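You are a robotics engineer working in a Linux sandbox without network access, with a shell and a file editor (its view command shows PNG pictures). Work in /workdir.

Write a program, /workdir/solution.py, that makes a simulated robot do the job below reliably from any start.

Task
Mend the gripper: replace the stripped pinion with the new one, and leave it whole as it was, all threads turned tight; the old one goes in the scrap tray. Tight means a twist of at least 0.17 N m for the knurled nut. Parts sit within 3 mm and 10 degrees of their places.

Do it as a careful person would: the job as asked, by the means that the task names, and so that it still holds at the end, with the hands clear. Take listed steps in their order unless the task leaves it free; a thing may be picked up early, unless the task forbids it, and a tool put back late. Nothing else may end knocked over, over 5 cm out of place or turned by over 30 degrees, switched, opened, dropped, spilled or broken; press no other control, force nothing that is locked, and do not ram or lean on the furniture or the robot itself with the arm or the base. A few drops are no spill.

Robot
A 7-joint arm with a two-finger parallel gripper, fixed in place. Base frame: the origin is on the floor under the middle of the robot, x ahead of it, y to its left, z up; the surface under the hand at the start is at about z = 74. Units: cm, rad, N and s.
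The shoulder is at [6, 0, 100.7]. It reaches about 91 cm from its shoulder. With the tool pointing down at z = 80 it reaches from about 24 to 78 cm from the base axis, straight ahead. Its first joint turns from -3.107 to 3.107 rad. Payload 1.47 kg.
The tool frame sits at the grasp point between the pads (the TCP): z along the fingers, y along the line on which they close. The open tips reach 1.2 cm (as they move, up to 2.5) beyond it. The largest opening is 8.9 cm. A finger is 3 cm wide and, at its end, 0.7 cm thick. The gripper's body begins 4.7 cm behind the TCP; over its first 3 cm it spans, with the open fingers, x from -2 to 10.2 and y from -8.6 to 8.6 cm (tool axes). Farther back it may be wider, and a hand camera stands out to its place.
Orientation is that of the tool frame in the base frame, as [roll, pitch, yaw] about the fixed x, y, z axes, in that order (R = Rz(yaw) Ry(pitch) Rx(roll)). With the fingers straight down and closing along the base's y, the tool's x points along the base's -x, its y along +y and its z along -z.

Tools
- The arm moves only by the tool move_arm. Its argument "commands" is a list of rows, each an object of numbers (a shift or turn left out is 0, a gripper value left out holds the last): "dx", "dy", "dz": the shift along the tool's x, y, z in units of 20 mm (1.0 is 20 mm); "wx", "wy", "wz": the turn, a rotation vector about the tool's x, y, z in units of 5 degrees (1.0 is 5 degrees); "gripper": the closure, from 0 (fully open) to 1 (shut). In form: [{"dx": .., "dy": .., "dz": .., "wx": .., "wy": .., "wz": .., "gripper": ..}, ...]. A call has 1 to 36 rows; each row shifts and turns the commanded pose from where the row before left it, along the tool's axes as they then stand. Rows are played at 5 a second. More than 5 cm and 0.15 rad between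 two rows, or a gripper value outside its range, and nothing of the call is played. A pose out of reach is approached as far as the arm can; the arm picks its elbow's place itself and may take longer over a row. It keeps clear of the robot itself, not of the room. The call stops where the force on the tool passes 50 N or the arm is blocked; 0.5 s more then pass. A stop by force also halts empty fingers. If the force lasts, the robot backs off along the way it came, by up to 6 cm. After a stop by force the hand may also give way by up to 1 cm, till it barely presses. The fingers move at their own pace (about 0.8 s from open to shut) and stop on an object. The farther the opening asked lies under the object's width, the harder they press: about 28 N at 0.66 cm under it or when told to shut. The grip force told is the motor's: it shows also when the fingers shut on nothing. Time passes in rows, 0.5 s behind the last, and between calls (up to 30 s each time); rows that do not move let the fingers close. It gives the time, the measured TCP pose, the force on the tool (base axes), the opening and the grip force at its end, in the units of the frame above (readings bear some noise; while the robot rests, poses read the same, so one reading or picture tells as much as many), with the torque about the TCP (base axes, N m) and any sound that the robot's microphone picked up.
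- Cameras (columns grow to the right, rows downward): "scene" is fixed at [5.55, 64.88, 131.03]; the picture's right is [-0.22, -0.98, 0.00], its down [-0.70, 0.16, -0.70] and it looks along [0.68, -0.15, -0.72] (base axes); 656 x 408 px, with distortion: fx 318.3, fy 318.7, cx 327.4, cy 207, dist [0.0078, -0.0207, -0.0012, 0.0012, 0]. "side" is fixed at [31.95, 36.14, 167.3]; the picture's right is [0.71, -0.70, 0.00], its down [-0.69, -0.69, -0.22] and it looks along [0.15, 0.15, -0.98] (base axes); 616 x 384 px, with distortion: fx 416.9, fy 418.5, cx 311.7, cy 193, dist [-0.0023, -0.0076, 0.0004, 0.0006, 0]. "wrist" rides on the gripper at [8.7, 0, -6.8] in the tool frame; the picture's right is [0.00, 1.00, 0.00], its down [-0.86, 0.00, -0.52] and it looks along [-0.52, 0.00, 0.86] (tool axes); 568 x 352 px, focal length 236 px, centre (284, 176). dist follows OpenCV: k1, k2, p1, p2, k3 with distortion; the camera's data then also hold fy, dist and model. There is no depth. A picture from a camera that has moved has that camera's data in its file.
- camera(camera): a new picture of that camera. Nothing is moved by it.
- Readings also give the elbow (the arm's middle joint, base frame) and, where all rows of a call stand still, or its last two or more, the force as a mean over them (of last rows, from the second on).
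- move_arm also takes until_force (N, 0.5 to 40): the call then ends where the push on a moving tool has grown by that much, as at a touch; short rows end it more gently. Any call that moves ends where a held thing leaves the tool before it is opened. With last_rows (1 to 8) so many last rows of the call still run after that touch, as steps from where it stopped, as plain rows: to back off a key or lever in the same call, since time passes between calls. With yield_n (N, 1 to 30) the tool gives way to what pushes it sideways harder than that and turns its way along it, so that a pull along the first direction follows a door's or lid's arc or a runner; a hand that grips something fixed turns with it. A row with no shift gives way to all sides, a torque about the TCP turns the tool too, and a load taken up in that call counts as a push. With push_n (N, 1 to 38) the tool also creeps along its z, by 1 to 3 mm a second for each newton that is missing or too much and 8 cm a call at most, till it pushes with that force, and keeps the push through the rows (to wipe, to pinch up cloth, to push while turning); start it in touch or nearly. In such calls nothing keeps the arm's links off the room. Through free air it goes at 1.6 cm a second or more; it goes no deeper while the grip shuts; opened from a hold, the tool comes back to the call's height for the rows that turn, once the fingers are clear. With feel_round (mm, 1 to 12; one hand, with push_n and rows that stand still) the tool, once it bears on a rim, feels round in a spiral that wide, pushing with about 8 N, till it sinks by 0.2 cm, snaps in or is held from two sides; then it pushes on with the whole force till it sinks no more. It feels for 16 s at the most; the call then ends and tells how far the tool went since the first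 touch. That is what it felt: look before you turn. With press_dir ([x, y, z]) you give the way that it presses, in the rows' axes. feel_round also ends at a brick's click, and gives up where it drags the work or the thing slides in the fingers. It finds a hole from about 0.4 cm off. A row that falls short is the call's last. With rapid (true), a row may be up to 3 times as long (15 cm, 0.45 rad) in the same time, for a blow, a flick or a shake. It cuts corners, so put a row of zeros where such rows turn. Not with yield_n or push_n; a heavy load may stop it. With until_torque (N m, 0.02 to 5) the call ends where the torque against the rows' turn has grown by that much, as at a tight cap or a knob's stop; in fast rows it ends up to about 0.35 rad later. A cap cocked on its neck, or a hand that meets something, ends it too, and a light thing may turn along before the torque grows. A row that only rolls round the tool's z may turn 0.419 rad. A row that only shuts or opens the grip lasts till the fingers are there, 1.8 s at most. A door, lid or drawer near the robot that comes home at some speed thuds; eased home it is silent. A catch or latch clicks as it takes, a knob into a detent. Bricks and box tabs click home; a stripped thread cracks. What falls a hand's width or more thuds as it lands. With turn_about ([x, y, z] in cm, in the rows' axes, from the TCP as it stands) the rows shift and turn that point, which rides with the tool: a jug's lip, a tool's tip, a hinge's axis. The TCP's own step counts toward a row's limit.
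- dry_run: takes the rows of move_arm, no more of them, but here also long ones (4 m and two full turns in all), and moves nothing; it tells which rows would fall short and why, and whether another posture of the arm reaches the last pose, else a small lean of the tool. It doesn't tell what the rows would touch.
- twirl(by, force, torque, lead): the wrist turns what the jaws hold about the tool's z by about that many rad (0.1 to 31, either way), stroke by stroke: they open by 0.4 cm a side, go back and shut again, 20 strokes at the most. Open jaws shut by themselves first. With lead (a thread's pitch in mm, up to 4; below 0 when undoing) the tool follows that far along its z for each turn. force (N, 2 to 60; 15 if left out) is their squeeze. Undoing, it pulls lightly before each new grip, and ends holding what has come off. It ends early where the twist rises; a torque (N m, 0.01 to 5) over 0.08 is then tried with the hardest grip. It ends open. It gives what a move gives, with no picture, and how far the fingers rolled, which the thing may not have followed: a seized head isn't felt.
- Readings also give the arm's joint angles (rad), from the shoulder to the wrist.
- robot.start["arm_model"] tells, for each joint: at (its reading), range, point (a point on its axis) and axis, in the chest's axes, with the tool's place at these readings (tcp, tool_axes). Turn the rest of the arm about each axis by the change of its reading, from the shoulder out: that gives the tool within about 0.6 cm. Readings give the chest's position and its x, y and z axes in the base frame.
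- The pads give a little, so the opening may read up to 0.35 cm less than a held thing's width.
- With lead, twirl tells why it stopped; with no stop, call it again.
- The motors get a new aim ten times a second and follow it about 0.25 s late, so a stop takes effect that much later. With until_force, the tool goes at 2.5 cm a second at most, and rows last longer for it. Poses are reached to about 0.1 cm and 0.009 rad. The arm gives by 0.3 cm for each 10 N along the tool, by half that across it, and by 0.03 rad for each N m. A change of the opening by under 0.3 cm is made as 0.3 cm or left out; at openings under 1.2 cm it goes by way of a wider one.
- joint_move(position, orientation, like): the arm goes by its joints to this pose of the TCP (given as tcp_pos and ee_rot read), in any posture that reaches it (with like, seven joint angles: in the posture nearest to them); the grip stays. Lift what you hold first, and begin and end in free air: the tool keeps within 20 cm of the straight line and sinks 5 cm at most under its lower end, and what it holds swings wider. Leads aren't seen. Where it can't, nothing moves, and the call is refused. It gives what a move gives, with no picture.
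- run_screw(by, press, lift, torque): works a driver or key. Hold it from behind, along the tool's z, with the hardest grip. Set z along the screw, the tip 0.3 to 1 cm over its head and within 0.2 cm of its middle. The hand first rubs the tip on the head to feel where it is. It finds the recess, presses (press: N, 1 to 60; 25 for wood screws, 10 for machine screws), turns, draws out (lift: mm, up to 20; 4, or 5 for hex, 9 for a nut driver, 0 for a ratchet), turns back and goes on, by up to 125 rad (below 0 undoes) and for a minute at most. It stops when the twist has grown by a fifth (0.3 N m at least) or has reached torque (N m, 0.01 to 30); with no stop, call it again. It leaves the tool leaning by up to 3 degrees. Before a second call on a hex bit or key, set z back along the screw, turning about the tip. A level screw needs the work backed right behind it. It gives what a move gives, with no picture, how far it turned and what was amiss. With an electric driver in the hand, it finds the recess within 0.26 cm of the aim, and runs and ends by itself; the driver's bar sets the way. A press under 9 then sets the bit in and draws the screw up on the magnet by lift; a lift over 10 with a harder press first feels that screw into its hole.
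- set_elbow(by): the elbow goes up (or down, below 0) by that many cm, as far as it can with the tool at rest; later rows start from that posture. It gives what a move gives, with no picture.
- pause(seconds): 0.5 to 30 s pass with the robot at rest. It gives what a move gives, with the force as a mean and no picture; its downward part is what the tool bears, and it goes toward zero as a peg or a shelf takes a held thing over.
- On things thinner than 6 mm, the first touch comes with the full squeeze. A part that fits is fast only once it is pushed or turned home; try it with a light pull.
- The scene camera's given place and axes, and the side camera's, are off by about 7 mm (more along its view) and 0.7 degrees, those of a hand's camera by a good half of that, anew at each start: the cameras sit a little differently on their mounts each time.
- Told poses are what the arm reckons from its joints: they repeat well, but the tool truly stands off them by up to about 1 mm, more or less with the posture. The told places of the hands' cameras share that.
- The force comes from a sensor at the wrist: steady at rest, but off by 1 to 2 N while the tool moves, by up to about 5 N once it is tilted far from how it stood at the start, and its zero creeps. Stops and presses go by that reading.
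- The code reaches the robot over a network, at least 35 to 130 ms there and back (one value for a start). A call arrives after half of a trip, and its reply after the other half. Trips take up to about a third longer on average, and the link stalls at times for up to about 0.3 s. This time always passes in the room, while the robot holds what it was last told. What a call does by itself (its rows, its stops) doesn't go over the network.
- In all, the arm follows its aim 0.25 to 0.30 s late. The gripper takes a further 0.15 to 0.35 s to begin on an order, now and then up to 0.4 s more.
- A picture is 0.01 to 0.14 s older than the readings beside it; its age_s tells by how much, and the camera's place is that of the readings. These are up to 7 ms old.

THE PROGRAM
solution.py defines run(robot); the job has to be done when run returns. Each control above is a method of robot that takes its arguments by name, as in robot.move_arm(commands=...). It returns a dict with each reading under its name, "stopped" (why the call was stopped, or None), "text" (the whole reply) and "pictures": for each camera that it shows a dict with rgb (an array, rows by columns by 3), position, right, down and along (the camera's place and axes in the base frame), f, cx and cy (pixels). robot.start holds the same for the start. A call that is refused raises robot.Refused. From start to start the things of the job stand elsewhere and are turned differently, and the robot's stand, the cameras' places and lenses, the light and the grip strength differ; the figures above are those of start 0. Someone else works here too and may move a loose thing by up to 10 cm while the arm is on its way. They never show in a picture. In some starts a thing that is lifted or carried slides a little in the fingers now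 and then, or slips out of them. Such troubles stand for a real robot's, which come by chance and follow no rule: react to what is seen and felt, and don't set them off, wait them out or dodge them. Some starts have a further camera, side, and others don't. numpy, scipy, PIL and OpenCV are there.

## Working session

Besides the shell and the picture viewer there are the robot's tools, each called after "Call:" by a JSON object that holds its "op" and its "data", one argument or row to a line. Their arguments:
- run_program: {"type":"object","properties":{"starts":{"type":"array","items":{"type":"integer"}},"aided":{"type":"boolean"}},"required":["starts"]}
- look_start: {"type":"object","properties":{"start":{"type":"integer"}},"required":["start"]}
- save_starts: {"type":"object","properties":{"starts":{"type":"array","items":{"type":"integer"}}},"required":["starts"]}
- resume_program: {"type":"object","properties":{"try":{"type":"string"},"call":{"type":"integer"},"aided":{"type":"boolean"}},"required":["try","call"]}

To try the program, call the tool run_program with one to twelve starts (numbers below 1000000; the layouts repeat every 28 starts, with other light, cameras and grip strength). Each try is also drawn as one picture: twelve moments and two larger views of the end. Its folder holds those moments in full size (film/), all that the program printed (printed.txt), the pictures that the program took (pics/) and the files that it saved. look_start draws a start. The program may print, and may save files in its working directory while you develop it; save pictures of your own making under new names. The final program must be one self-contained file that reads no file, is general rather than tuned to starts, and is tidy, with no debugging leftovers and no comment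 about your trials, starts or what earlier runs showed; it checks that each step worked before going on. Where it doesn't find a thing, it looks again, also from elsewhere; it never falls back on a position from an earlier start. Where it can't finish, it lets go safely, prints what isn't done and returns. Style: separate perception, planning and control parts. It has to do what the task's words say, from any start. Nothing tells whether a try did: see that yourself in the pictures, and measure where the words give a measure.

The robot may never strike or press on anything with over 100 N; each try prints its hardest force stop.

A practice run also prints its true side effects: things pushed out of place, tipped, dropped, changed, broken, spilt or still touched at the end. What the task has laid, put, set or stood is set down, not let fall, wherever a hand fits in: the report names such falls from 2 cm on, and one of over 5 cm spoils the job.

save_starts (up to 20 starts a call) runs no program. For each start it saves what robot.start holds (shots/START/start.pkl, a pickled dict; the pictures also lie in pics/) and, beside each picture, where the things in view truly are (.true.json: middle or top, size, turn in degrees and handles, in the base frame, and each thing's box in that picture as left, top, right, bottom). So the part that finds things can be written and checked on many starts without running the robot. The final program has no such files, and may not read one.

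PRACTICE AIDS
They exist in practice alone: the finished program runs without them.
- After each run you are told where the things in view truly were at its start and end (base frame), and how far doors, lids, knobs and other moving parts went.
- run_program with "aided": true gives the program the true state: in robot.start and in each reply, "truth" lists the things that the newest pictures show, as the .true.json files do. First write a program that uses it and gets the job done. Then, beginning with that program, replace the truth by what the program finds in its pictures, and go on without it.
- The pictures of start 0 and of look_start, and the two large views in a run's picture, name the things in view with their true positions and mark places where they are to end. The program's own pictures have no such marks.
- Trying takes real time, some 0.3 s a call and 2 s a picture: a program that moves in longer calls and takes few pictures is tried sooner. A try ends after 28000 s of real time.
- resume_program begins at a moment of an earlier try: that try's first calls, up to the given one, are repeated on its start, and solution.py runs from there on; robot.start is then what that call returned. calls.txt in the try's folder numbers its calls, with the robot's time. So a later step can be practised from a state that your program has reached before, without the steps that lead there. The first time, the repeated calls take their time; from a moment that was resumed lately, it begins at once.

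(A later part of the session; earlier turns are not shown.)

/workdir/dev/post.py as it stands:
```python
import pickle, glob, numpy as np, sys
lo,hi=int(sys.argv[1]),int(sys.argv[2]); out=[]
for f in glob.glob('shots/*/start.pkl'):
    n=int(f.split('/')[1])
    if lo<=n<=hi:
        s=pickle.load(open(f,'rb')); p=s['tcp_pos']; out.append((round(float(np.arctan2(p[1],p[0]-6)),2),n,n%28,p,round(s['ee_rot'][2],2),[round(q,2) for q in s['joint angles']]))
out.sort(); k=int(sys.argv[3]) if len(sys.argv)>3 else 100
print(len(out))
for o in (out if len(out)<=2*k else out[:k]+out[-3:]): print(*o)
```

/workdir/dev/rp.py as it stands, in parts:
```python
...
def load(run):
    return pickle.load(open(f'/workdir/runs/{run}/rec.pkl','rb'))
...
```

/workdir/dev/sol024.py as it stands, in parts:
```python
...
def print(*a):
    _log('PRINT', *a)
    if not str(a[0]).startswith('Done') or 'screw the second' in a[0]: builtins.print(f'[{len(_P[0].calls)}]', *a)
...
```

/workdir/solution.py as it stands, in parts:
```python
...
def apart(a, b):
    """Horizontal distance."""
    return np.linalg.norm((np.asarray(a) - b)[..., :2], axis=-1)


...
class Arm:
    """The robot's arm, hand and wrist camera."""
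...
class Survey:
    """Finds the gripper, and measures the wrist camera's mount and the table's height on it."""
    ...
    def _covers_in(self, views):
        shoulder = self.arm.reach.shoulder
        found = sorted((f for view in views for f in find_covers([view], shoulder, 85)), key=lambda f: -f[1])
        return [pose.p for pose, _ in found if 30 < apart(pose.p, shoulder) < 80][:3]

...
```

Call:
{"op": "run_program", "data": {
  "starts": [3000,3001,3002,3003,3004,3005,3006,3007,3008,3009,3010,3011]
}}

```text
start 3000: the program ran to its end; ended at 752 s after 308 calls; force stops 0; side effects: none; picture: runs/034_start3000/film.png
truly, at the start (base frame, cm): gripper body middle [47.8, 14.9, 77.0], turned -75.0 degrees; pinion middle [73.3, 5.1, 75.5], turned 47.0 degrees; gripper cover middle [49.8, 15.4, 79.2], turned -75.0 degrees; knurled nut middle [48.4, 20.8, 79.4], turned -75.0 degrees; knurled nut middle [51.3, 10.0, 79.4], turned -75.0 degrees; stripped pinion middle [49.8, 15.4, 78.7], turned -75.0 degrees; scrap tray top [60.0, -6.8, 74.4], turned -112.0 degrees; yellow air line middle [47.7, 50.5, 74.3]; yellow plug middle [58.3, 47.8, 74.6], turned -90.0 degrees
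truly, at the end (base frame, cm): gripper body middle [47.7, 14.9, 77.0], turned -75.0 degrees; pinion middle [49.8, 15.4, 78.7], turned -43.0 degrees; gripper cover middle [49.7, 15.4, 79.2], turned -74.0 degrees; knurled nut middle [48.3, 20.8, 79.4], turned -95.0 degrees; knurled nut middle [51.2, 10.0, 79.4], turned -84.0 degrees; stripped pinion middle [61.1, -6.6, 75.9], turned -103.0 degrees; scrap tray top [60.0, -6.8, 74.4], turned -112.0 degrees; scrap tray middle [60.0, -6.8, 75.4], turned -112.0 degrees; yellow plug middle [58.3, 47.8, 74.6], turned -90.0 degrees; yellow air line middle [47.7, 50.5, 74.3]; yellow plug middle [58.3, 53.2, 74.6], turned -90.0 degrees; gripper leaflet middle [91.1, 2.7, 87.3], turned -90.0 degrees
Done: take off the first nut.
Done: take off the second nut.
Done: take off the cover.
Done: put the stripped pinion in the scrap tray.
Done: fit the new pinion.
Done: put the cover back.
Done: screw the first nut tight.
Done: screw the second nut tight.

start 3001: the program ran to its end; ended at 687 s after 295 calls; force stops 0; side effects: none; picture: runs/034_start3001/film.png
truly, at the start (base frame, cm): gripper body middle [30.6, 55.6, 77.0], turned -43.0 degrees; pinion middle [44.0, 47.9, 75.5], turned -104.0 degrees; gripper cover middle [32.0, 57.2, 79.2], turned -43.0 degrees; knurled nut middle [27.9, 61.0, 79.4], turned -43.0 degrees; knurled nut middle [36.1, 53.4, 79.4], turned -43.0 degrees; stripped pinion middle [32.0, 57.2, 78.7], turned -43.0 degrees; scrap tray top [57.8, 43.7, 74.4], turned -45.0 degrees; blue carriage middle [69.9, 17.5, 75.2], turned -57.0 degrees; scrap tray middle [57.8, 43.7, 75.4], turned -45.0 degrees
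truly, at the end (base frame, cm): gripper body middle [30.5, 55.6, 77.0], turned -43.0 degrees; pinion middle [31.9, 57.1, 78.7], turned 168.0 degrees; gripper cover middle [31.9, 57.1, 79.2], turned -43.0 degrees; knurled nut middle [27.8, 60.9, 79.4], turned 102.0 degrees; knurled nut middle [36.1, 53.3, 79.4], turned -68.0 degrees; stripped pinion middle [57.4, 44.1, 75.9], turned -71.0 degrees; scrap tray top [57.8, 43.7, 74.4], turned -45.0 degrees; gripper leaflet middle [56.1, 76.6, 87.3], turned -44.0 degrees; scrap tray middle [57.8, 43.7, 75.4], turned -45.0 degrees; yellow plug middle [14.5, 82.1, 74.6], turned -45.0 degrees; yellow air line middle [5.1, 76.5, 74.3]; yellow plug middle [10.7, 85.9, 74.6], turned -45.0 degrees
Done: take off the first nut.
Done: take off the second nut.
Done: take off the cover.
Done: put the stripped pinion in the scrap tray.
Done: fit the new pinion.
Done: put the cover back.
Done: screw the first nut tight.
Done: screw the second nut tight.

start 3002: the program ran to its end; ended at 700 s after 325 calls; force stops 0; side effects: none; picture: runs/034_start3002/film.png
truly, at the start (base frame, cm): gripper body middle [38.6, 35.3, 77.0], turned 9.0 degrees; pinion middle [42.0, 17.7, 75.5], turned -76.0 degrees; gripper cover middle [38.3, 37.4, 79.2], turned 9.0 degrees; knurled nut middle [32.8, 36.5, 79.4], turned 9.0 degrees; knurled nut middle [43.9, 38.2, 79.4], turned 9.0 degrees; stripped pinion middle [38.3, 37.4, 78.7], turned 9.0 degrees; scrap tray top [53.7, 13.4, 74.4], turned 153.0 degrees; yellow air line middle [8.7, 58.9, 74.3]; yellow plug middle [18.0, 64.4, 74.6], turned -45.0 degrees; yellow plug middle [14.2, 68.3, 74.6], turned -45.0 degrees; blue air line middle [0.5, 66.3, 74.3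]; blue plug middle [9.9, 71.9, 74.6], turned -45.0 degrees; blue plug middle [6.1, 75.7, 74.6], turned -45.0 degrees
truly, at the end (base frame, cm): gripper body middle [38.6, 35.2, 77.0], turned 9.0 degrees; pinion middle [38.3, 37.3, 78.7], turned -110.0 degrees; gripper cover middle [38.4, 37.3, 79.2], turned 9.0 degrees; knurled nut middle [32.8, 36.4, 79.4], turned 46.0 degrees; knurled nut middle [43.8, 38.2, 79.4], turned 53.0 degrees; stripped pinion middle [53.2, 13.5, 75.9], turned 22.0 degrees; scrap tray top [53.7, 13.4, 74.4], turned 152.0 degrees; gripper leaflet middle [57.8, 59.4, 87.3], turned -36.0 degrees; scrap tray middle [53.7, 13.4, 75.4], turned 152.0 degrees; yellow plug middle [18.0, 64.4, 74.6], turned -45.0 degrees; yellow air line middle [8.7, 58.9, 74.3]; yellow plug middle [14.2, 68.3, 74.6], turned -45.0 degrees
Done: take off the first nut.
Done: take off the second nut.
Done: take off the cover.
Done: put the stripped pinion in the scrap tray.
Done: fit the new pinion.
Done: put the cover back.
Done: screw the first nut tight.
Done: screw the second nut tight.

start 3003: the program ran to its end; ended at 691 s after 313 calls; force stops 0; side effects: none; picture: runs/034_start3003/film.png
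truly, at the start (base frame, cm): gripper body middle [45.3, 32.3, 77.0], turned -40.0 degrees; pinion middle [62.9, 16.3, 75.5], turned -46.0 degrees; gripper cover middle [46.6, 33.9, 79.2], turned -40.0 degrees; knurled nut middle [42.3, 37.5, 79.4], turned -40.0 degrees; knurled nut middle [50.9, 30.2, 79.4], turned -40.0 degrees; stripped pinion middle [46.6, 33.9, 78.7], turned -40.0 degrees; scrap tray top [68.4, 26.0, 74.4], turned -45.0 degrees; scrap tray middle [68.4, 26.0, 75.4], turned -45.0 degrees; gripper leaflet middle [70.0, 52.3, 87.3], turned -52.0 degrees
truly, at the end (base frame, cm): gripper body middle [45.2, 32.2, 77.0], turned -40.0 degrees; pinion middle [46.5, 33.8, 78.7], turned -100.0 degrees; gripper cover middle [46.5, 33.8, 79.2], turned -40.0 degrees; knurled nut middle [42.3, 37.4, 79.4], turned -46.0 degrees; knurled nut middle [50.8, 30.2, 79.4], turned -33.0 degrees; stripped pinion middle [68.4, 26.9, 75.9], turned -17.0 degrees; scrap tray top [68.4, 26.0, 74.4], turned -45.0 degrees; scrap tray middle [68.4, 26.0, 75.4], turned -45.0 degrees; gripper leaflet middle [70.0, 52.3, 87.3], turned -52.0 degrees; yellow plug middle [25.1, 64.4, 74.6], turned -45.0 degrees
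Done: take off the first nut.
Done: take off the second nut.
Done: take off the cover.
Done: put the stripped pinion in the scrap tray.
Done: fit the new pinion.
Done: put the cover back.
Done: screw the first nut tight.
Done: screw the second nut tight.

start 3004: the program ran to its end; ended at 738 s after 329 calls; force stops 0; side effects: none; picture: runs/034_start3004/film.png
truly, at the start (base frame, cm): gripper body middle [31.3, 44.7, 77.0], turned -14.0 degrees; pinion middle [44.3, 64.3, 75.5], turned 141.0 degrees; gripper cover middle [31.9, 46.7, 79.2], turned -14.0 degrees; knurled nut middle [26.4, 48.1, 79.4], turned -14.0 degrees; knurled nut middle [37.3, 45.4, 79.4], turned -14.0 degrees; stripped pinion middle [31.9, 46.7, 78.7], turned -14.0 degrees; scrap tray top [55.1, 46.2, 74.4], turned -56.0 degrees; scrap tray middle [55.1, 46.2, 75.4], turned -56.0 degrees
truly, at the end (base frame, cm): gripper body middle [31.3, 44.6, 77.0], turned -14.0 degrees; pinion middle [31.9, 46.7, 78.7], turned 47.0 degrees; gripper cover middle [31.8, 46.7, 79.2], turned -14.0 degrees; knurled nut middle [26.4, 48.0, 79.4], turned -20.0 degrees; knurled nut middle [37.3, 45.3, 79.4], turned -5.0 degrees; stripped pinion middle [55.5, 47.2, 75.9], turned -31.0 degrees; scrap tray top [55.1, 46.2, 74.4], turned -56.0 degrees; scrap tray middle [55.1, 46.2, 75.4], turned -56.0 degrees; yellow plug middle [14.5, 75.0, 74.6], turned -45.0 degrees; gripper leaflet middle [65.9, 66.6, 87.3], turned -44.0 degrees; yellow air line middle [5.1, 69.5, 74.3]; yellow plug middle [10.7, 78.9, 74.6], turned -45.0 degrees
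Done: take off the first nut.
Done: take off the second nut.
Done: take off the cover.
Done: put the stripped pinion in the scrap tray.
Done: fit the new pinion.
Done: put the cover back.
Done: screw the first nut tight.
Done: screw the second nut tight.

start 3005: the program ran to its end; ended at 711 s after 311 calls; force stops 0; side effects: none; picture: runs/034_start3005/film.png
truly, at the start (base frame, cm): gripper body middle [40.6, 47.3, 77.0], turned -58.0 degrees; pinion middle [60.2, 21.1, 75.5], turned 173.0 degrees; gripper cover middle [42.3, 48.4, 79.2], turned -58.0 degrees; knurled nut middle [39.4, 53.2, 79.4], turned -58.0 degrees; knurled nut middle [45.3, 43.7, 79.4], turned -58.0 degrees; stripped pinion middle [42.3, 48.4, 78.7], turned -58.0 degrees; scrap tray top [63.0, 34.9, 74.4], turned 130.0 degrees; scrap tray middle [63.0, 34.9, 75.4], turned 130.0 degrees; yellow air line middle [12.2, 62.4, 74.3]
truly, at the end (base frame, cm): gripper body middle [40.5, 47.3, 77.0], turned -58.0 degrees; pinion middle [42.3, 48.4, 78.7], turned 92.0 degrees; gripper cover middle [42.3, 48.4, 79.2], turned -58.0 degrees; knurled nut middle [39.3, 53.1, 79.4], turned -11.0 degrees; knurled nut middle [45.2, 43.6, 79.4], turned -78.0 degrees; stripped pinion middle [62.2, 34.9, 75.9], turned -80.0 degrees; scrap tray top [63.0, 34.9, 74.4], turned 130.0 degrees; gripper leaflet middle [70.2, 58.6, 87.3], turned -39.0 degrees; scrap tray middle [63.0, 34.9, 75.4], turned 130.0 degrees; yellow plug middle [21.6, 68.0, 74.6], turned -45.0 degrees; yellow air line middle [12.2, 62.4, 74.3]; yellow plug middle [17.8, 71.8, 74.6], turned -45.0 degrees; blue plug middle [13.4, 75.4, 74.6], turned -45.0 degrees
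Done: take off the first nut.
Done: take off the second nut.
Done: take off the cover.
Done: put the stripped pinion in the scrap tray.
Done: fit the new pinion.
Done: put the cover back.
Done: screw the first nut tight.
Done: screw the second nut tight.

start 3006: the program ran to its end; ended at 703 s after 305 calls; force stops 0; side effects: none; picture: runs/034_start3006/film.png
truly, at the start (base frame, cm): gripper body middle [42.8, 40.2, 77.0], turned -42.0 degrees; pinion middle [46.4, 23.3, 75.5], turned 45.0 degrees; gripper cover middle [44.2, 41.7, 79.2], turned -42.0 degrees; knurled nut middle [40.0, 45.5, 79.4], turned -42.0 degrees; knurled nut middle [48.4, 38.0, 79.4], turned -42.0 degrees; stripped pinion middle [44.2, 41.7, 78.7], turned -42.0 degrees; scrap tray top [61.4, 33.1, 74.4], turned -45.0 degrees; yellow air line middle [8.7, 65.9, 74.3]
truly, at the end (base frame, cm): gripper body middle [42.8, 40.1, 77.0], turned -41.0 degrees; pinion middle [44.1, 41.7, 78.7], turned -41.0 degrees; gripper cover middle [44.1, 41.7, 79.2], turned -41.0 degrees; knurled nut middle [39.9, 45.4, 79.4], turned -60.0 degrees; knurled nut middle [48.3, 38.0, 79.4], turned -50.0 degrees; stripped pinion middle [61.1, 33.0, 75.9], turned -150.0 degrees; scrap tray top [61.4, 33.1, 74.4], turned -45.0 degrees; scrap tray middle [61.4, 33.1, 75.4], turned -45.0 degrees; gripper leaflet middle [61.0, 67.3, 87.3], turned -32.0 degrees; coil spring middle [75.7, 18.8, 76.7], turned -45.0 degrees
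Done: take off the first nut.
Done: take off the second nut.
Done: take off the cover.
Done: put the stripped pinion in the scrap tray.
Done: fit the new pinion.
Done: put the cover back.
Done: screw the first nut tight.
Done: screw the second nut tight.

start 3007: the program ran to its end; ended at 716 s after 303 calls; force stops 0; side effects: none; picture: runs/034_start3007/film.png
truly, at the start (base frame, cm): gripper body middle [43.0, 53.3, 77.0], turned -42.0 degrees; pinion middle [54.4, 45.7, 75.5], turned 11.0 degrees; gripper cover middle [44.4, 54.9, 79.2], turned -42.0 degrees; knurled nut middle [40.2, 58.6, 79.4], turned -42.0 degrees; knurled nut middle [48.6, 51.2, 79.4], turned -42.0 degrees; stripped pinion middle [44.4, 54.9, 78.7], turned -42.0 degrees; scrap tray top [68.4, 40.2, 74.4], turned -45.0 degrees; yellow air line middle [15.7, 73.0, 74.3]
truly, at the end (base frame, cm): gripper body middle [43.0, 53.3, 77.0], turned -41.0 degrees; pinion middle [44.4, 54.8, 78.7], turned -72.0 degrees; gripper cover middle [44.4, 54.8, 79.2], turned -42.0 degrees; knurled nut middle [40.2, 58.6, 79.4], turned -65.0 degrees; knurled nut middle [48.6, 51.1, 79.4], turned -58.0 degrees; stripped pinion middle [67.6, 40.5, 75.9], turned -70.0 degrees; scrap tray top [68.5, 40.2, 74.4], turned -45.0 degrees; gripper leaflet middle [67.9, 68.7, 87.3], turned -39.0 degrees; scrap tray middle [68.5, 40.2, 75.4], turned -45.0 degrees; yellow plug middle [25.1, 78.6, 74.6], turned -45.0 degrees; yellow air line middle [15.7, 73.0, 74.3]; yellow plug middle [21.3, 82.4, 74.6], turned -45.0 degrees
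Done: take off the first nut.
Done: take off the second nut.
Done: take off the cover.
Looking for the stripped pinion.
Done: put the stripped pinion in the scrap tray.
Done: fit the new pinion.
Done: put the cover back.
Done: screw the first nut tight.
Done: screw the second nut tight.

start 3008: the program ran to its end; ended at 674 s after 295 calls; force stops 0; side effects: none; picture: runs/034_start3008/film.png
truly, at the start (base frame, cm): gripper body middle [52.0, 39.8, 77.0], turned -86.0 degrees; pinion middle [61.3, 23.1, 75.5], turned -6.0 degrees; gripper cover middle [54.1, 39.9, 79.2], turned -86.0 degrees; knurled nut middle [53.7, 45.5, 79.4], turned -86.0 degrees; knurled nut middle [54.4, 34.3, 79.4], turned -86.0 degrees; stripped pinion middle [54.1, 39.9, 78.7], turned -86.0 degrees; scrap tray top [72.0, 29.6, 74.4], turned -45.0 degrees; scrap tray middle [72.0, 29.6, 75.4], turned -45.0 degrees
truly, at the end (base frame, cm): gripper body middle [51.9, 39.7, 77.0], turned -86.0 degrees; pinion middle [54.0, 39.9, 78.7], turned -115.0 degrees; gripper cover middle [54.0, 39.9, 79.2], turned -86.0 degrees; knurled nut middle [53.6, 45.5, 79.4], turned -139.0 degrees; knurled nut middle [54.4, 34.3, 79.4], turned -130.0 degrees; stripped pinion middle [70.2, 29.3, 75.9], turned -103.0 degrees; scrap tray top [72.0, 29.6, 74.4], turned -45.0 degrees; scrap tray middle [72.0, 29.6, 75.4], turned -45.0 degrees; gripper leaflet middle [79.6, 58.4, 87.3], turned -40.0 degrees; yellow plug middle [28.7, 68.0, 74.6], turned -45.0 degrees
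Done: take off the first nut.
Done: take off the second nut.
Done: take off the cover.
Done: put the stripped pinion in the scrap tray.
Done: fit the new pinion.
Done: put the cover back.
Done: screw the first nut tight.
Done: screw the second nut tight.

start 3009: the program ran to its end; ended at 741 s after 331 calls; force stops 0; side effects: none; picture: runs/034_start3009/film.png
truly, at the start (base frame, cm): gripper body middle [37.1, 49.0, 77.0], turned -22.0 degrees; pinion middle [58.2, 50.1, 75.5], turned 23.0 degrees; gripper cover middle [37.9, 50.9, 79.2], turned -22.0 degrees; knurled nut middle [32.7, 53.0, 79.4], turned -22.0 degrees; knurled nut middle [43.1, 48.8, 79.4], turned -22.0 degrees; stripped pinion middle [37.9, 50.9, 78.7], turned -22.0 degrees; scrap tray top [57.2, 34.2, 74.4], turned -134.0 degrees; scrap tray middle [57.2, 34.2, 75.4], turned -134.0 degrees
truly, at the end (base frame, cm): gripper body middle [37.1, 48.9, 77.0], turned -22.0 degrees; pinion middle [37.9, 50.8, 78.7], turned -51.0 degrees; gripper cover middle [37.9, 50.8, 79.2], turned -22.0 degrees; knurled nut middle [32.7, 52.9, 79.4], turned -32.0 degrees; knurled nut middle [43.1, 48.8, 79.4], turned -26.0 degrees; stripped pinion middle [57.6, 33.9, 75.9], turned -46.0 degrees; scrap tray top [57.2, 34.2, 74.4], turned -134.0 degrees; yellow plug middle [21.6, 68.0, 74.6], turned -45.0 degrees; scrap tray middle [57.2, 34.2, 75.4], turned -134.0 degrees; yellow air line middle [12.2, 62.4, 74.3]; yellow plug middle [17.8, 71.8, 74.6], turned -45.0 degrees; gripper leaflet middle [75.2, 58.0, 87.3], turned -52.0 degrees; blue plug middle [13.4, 75.4, 74.6], turned -45.0 degrees; blue air line middle [4.1, 69.8, 74.3]
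Done: take off the first nut.
Done: take off the second nut.
Done: take off the cover.
Done: put the stripped pinion in the scrap tray.
Trying again: stopped in row 6: the held thing left the tool; the commanded pose is now the measured one.
Also, the new pinion slipped out of the fingers.
Looking for the new pinion.
Done: fit the new pinion.
Done: put the cover back.
Done: screw the first nut tight.
Done: screw the second nut tight.

start 3010: the program ran to its end; ended at 718 s after 336 calls; force stops 0; side effects: none; picture: runs/034_start3010/film.png
truly, at the start (base frame, cm): gripper body middle [45.1, 46.4, 77.0], turned 21.0 degrees; pinion middle [60.3, 40.2, 75.5], turned 155.0 degrees; gripper cover middle [44.4, 48.3, 79.2], turned 21.0 degrees; knurled nut middle [39.1, 46.3, 79.4], turned 21.0 degrees; knurled nut middle [49.6, 50.4, 79.4], turned 21.0 degrees; stripped pinion middle [44.4, 48.3, 78.7], turned 21.0 degrees; scrap tray top [71.3, 24.4, 74.4], turned -126.0 degrees
truly, at the end (base frame, cm): gripper body middle [45.1, 46.4, 77.0], turned 21.0 degrees; pinion middle [44.4, 48.3, 78.7], turned 142.0 degrees; gripper cover middle [44.4, 48.3, 79.2], turned 22.0 degrees; knurled nut middle [39.1, 46.3, 79.4], turned 92.0 degrees; knurled nut middle [49.6, 50.4, 79.4], turned 30.0 degrees; stripped pinion middle [71.7, 24.2, 75.9], turned 29.0 degrees; scrap tray top [71.3, 24.4, 74.4], turned -126.0 degrees; yellow plug middle [32.2, 71.5, 74.6], turned -45.0 degrees; yellow air line middle [22.8, 65.9, 74.3]; yellow plug middle [28.4, 75.3, 74.6], turned -45.0 degrees; gripper leaflet middle [81.3, 58.7, 87.3], turned -41.0 degrees; scrap tray middle [71.3, 24.4, 75.4], turned -126.0 degrees; blue plug middle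 [24.1, 78.9, 74.6], turned -45.0 degrees; blue air line middle [14.7, 73.3, 74.3]
Done: take off the first nut.
Done: take off the second nut.
Done: take off the cover.
Done: put the stripped pinion in the scrap tray.
Done: fit the new pinion.
Done: put the cover back.
Done: screw the first nut tight.
Trying again: stopped in row 3: the held thing left the tool; the commanded pose is now the measured one.
Also, the knurled nut slipped out of the fingers.
Looking for the knurled nut.
Done: screw the second nut tight.

start 3011: the program ran to its end; ended at 702 s after 324 calls; force stops 0; side effects: none; picture: runs/034_start3011/film.png
truly, at the start (base frame, cm): gripper body middle [50.0, 43.8, 77.0], turned -40.0 degrees; pinion middle [62.4, 31.8, 75.5], turned 179.0 degrees; gripper cover middle [51.3, 45.4, 79.2], turned -40.0 degrees; knurled nut middle [47.0, 49.0, 79.4], turned -40.0 degrees; knurled nut middle [55.6, 41.8, 79.4], turned -40.0 degrees; stripped pinion middle [51.3, 45.4, 78.7], turned -40.0 degrees; scrap tray top [75.5, 33.1, 74.4], turned -45.0 degrees; yellow air line middle [22.8, 65.9, 74.3]; blue air line middle [14.7, 73.3, 74.3]
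truly, at the end (base frame, cm): gripper body middle [49.9, 43.8, 77.0], turned -40.0 degrees; pinion middle [51.2, 45.4, 78.7], turned 111.0 degrees; gripper cover middle [51.3, 45.4, 79.2], turned -40.0 degrees; knurled nut middle [47.0, 49.0, 79.4], turned -57.0 degrees; knurled nut middle [55.6, 41.8, 79.4], turned -43.0 degrees; stripped pinion middle [74.8, 33.8, 75.9], turned -8.0 degrees; scrap tray top [75.6, 33.1, 74.4], turned -45.0 degrees; gripper leaflet middle [74.6, 64.4, 87.3], turned -57.0 degrees; scrap tray middle [75.6, 33.1, 75.4], turned -45.0 degrees; yellow plug middle [32.2, 71.5, 74.6], turned -45.0 degrees; yellow air line middle [22.8, 65.9, 74.3]
Done: take off the first nut.
Done: take off the second nut.
Done: take off the cover.
Looking for the stripped pinion.
Done: put the stripped pinion in the scrap tray.
Done: fit the new pinion.
Done: put the cover back.
Done: screw the first nut tight.
Done: screw the second nut tight.
```

Call:
{"op": "save_starts", "data": {
  "starts": [4000,4001,4002,4003,4004,4005,4006,4007,4008,4009,4010,4011,4012,4013,4014,4015,4016,4017,4018,4019]
}}

```text
shots/4000: start.pkl, pics/000_scene.true.json, pics/000_wrist.true.json, pics/000_side.true.json
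shots/4001: start.pkl, pics/000_scene.true.json, pics/000_wrist.true.json, pics/000_side.true.json
shots/4002: start.pkl, pics/000_scene.true.json, pics/000_wrist.true.json, pics/000_side.true.json
shots/4003: start.pkl, pics/000_scene.true.json, pics/000_wrist.true.json, pics/000_side.true.json
shots/4004: start.pkl, pics/000_scene.true.json, pics/000_wrist.true.json, pics/000_side.true.json
shots/4005: start.pkl, pics/000_scene.true.json, pics/000_wrist.true.json, pics/000_side.true.json
shots/4006: start.pkl, pics/000_scene.true.json, pics/000_wrist.true.json, pics/000_side.true.json
shots/4007: start.pkl, pics/000_scene.true.json, pics/000_wrist.true.json, pics/000_side.true.json
shots/4008: start.pkl, pics/000_scene.true.json, pics/000_wrist.true.json, pics/000_side.true.json
shots/4009: start.pkl, pics/000_scene.true.json, pics/000_wrist.true.json, pics/000_side.true.json
shots/4010: start.pkl, pics/000_scene.true.json, pics/000_wrist.true.json, pics/000_side.true.json
shots/4011: start.pkl, pics/000_scene.true.json, pics/000_wrist.true.json, pics/000_side.true.json
shots/4012: start.pkl, pics/000_scene.true.json, pics/000_wrist.true.json, pics/000_side.true.json
shots/4013: start.pkl, pics/000_scene.true.json, pics/000_wrist.true.json, pics/000_side.true.json
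shots/4014: start.pkl, pics/000_scene.true.json, pics/000_wrist.true.json, pics/000_side.true.json
shots/4015: start.pkl, pics/000_scene.true.json, pics/000_wrist.true.json, pics/000_side.true.json
shots/4016: start.pkl, pics/000_scene.true.json, pics/000_wrist.true.json, pics/000_side.true.json
shots/4017: start.pkl, pics/000_scene.true.json, pics/000_wrist.true.json, pics/000_side.true.json
shots/4018: start.pkl, pics/000_scene.true.json, pics/000_wrist.true.json, pics/000_side.true.json
shots/4019: start.pkl, pics/000_scene.true.json, pics/000_wrist.true.json, pics/000_side.true.json
```

Call:
{"op": "save_starts", "data": {
  "starts": [4020,4021,4022,4023,4024,4025,4026,4027,4036,4064,4092,4120,4148,4176,4039,4067,4054,4082,4110,4138]
}}

```text
shots/4020: start.pkl, pics/000_scene.true.json, pics/000_wrist.true.json, pics/000_side.true.json
shots/4021: start.pkl, pics/000_scene.true.json, pics/000_wrist.true.json, pics/000_side.true.json
shots/4022: start.pkl, pics/000_scene.true.json, pics/000_wrist.true.json, pics/000_side.true.json
shots/4023: start.pkl, pics/000_scene.true.json, pics/000_wrist.true.json, pics/000_side.true.json
shots/4024: start.pkl, pics/000_scene.true.json, pics/000_wrist.true.json, pics/000_side.true.json
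shots/4025: start.pkl, pics/000_scene.true.json, pics/000_wrist.true.json, pics/000_side.true.json
shots/4026: start.pkl, pics/000_scene.true.json, pics/000_wrist.true.json, pics/000_side.true.json
shots/4027: start.pkl, pics/000_scene.true.json, pics/000_wrist.true.json, pics/000_side.true.json
shots/4036: start.pkl, pics/000_scene.true.json, pics/000_wrist.true.json, pics/000_side.true.json
shots/4064: start.pkl, pics/000_scene.true.json, pics/000_wrist.true.json, pics/000_side.true.json
shots/4092: start.pkl, pics/000_scene.true.json, pics/000_wrist.true.json, pics/000_side.true.json
shots/4120: start.pkl, pics/000_scene.true.json, pics/000_wrist.true.json, pics/000_side.true.json
shots/4148: start.pkl, pics/000_scene.true.json, pics/000_wrist.true.json, pics/000_side.true.json
shots/4176: start.pkl, pics/000_scene.true.json, pics/000_wrist.true.json, pics/000_side.true.json
shots/4039: start.pkl, pics/000_scene.true.json, pics/000_wrist.true.json, pics/000_side.true.json
shots/4067: start.pkl, pics/000_scene.true.json, pics/000_wrist.true.json, pics/000_side.true.json
shots/4054: start.pkl, pics/000_scene.true.json, pics/000_wrist.true.json, pics/000_side.true.json
shots/4082: start.pkl, pics/000_scene.true.json, pics/000_wrist.true.json, pics/000_side.true.json
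shots/4110: start.pkl, pics/000_scene.true.json, pics/000_wrist.true.json, pics/000_side.true.json
shots/4138: start.pkl, pics/000_scene.true.json, pics/000_wrist.true.json, pics/000_side.true.json
```

```bash
cd /workdir; python dev/post.py 4000 4999 6; cat > dev/first.py <<'E'
import sys, glob, json, pickle, importlib.util, numpy as np
from multiprocessing import Pool
sp=importlib.util.spec_from_file_location('sol','/workdir/dev/v3/solution.py'); S=importlib.util.module_from_spec(sp); sys.modules['sol']=S; sp.loader.exec_module(S)
class R: pass
def one(n):
    r=R(); r.start=pickle.load(open(f'/workdir/shots/{n}/start.pkl','rb'))
    sv=S.Survey(S.Arm(r)); g=sv._covers_in(sv.first_views); c=None
    for f in glob.glob(f'/workdir/shots/{n}/pics/*.true.json'):
        T=json.load(open(f)); T=T if isinstance(T,list) else T.get('things',T)
        for t in T:
            if t['name']=='gripper cover': c=np.array(t['centre'])
    return n,len(r.start['pictures']),[round(float(S.apart(p,c)),1) for p in g] if c is not None else ('hidden',len(g))
if __name__=='__main__':
    ns=sorted(n for n in (int(f.split('/')[3]) for f in glob.glob('/workdir/shots/*/start.pkl')) if n>=2000)
    with Pool(4) as p: out=p.map(one,ns)
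    print(len(out),'no side camera:',sum(o[1]==2 for o in out)); print('odd:',[o for o in out if not o[2] or o[2][0]=='hidden' or o[2][0]>5])
E
python dev/first.py
```

```text
40
-0.53 4036 4 [47.64, -24.16, 99.93] -3.14 [-0.43, 0.02, -0.09, 1.93, 0.0, 1.2, 2.61]
-0.08 4148 4 [53.1, -3.73, 101.11] -3.14 [1.74, -0.91, -1.3, 1.86, -0.87, 1.6, -2.57]
-0.0 4120 4 [43.81, -0.11, 102.41] -3.14 [1.39, -0.84, -1.0, 2.17, -0.68, 1.53, -2.53]
0.13 4023 19 [41.18, 4.58, 102.88] -3.14 [1.41, -0.84, -0.91, 2.23, -0.63, 1.53, -2.41]
0.13 4039 7 [45.96, 5.29, 101.1] -3.14 [1.58, -0.78, -1.1, 2.12, -0.68, 1.47, -2.42]
0.24 4017 13 [45.35, 9.47, 102.63] 3.14 [1.65, -0.72, -1.07, 2.09, -0.62, 1.47, -2.36]
1.67 4012 8 [2.31, 37.27, 100.71] 3.14 [1.65, -0.35, 0.02, 2.27, 0.01, 1.22, -1.48]
1.71 4004 0 [0.61, 39.7, 108.91] -3.14 [1.68, -0.26, 0.02, 1.96, 0.01, 1.44, -1.44]
1.78 4026 22 [-3.06, 42.58, 105.11] -3.14 [1.77, -0.15, 0.01, 1.96, 0.0, 1.33, -1.36]
60 no side camera: 0
odd: []
```

```bash
cd /workdir; sed "s|    sv=S.Survey|    r.start['pictures'].pop('side',None)\n    sv=S.Survey|" dev/first.py > dev/first2.py; python dev/first2.py; cmp solution.py dev/v3/solution.py && echo clean-build-in-place
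```

```text
60 no side camera: 60
odd: []
clean-build-in-place
```

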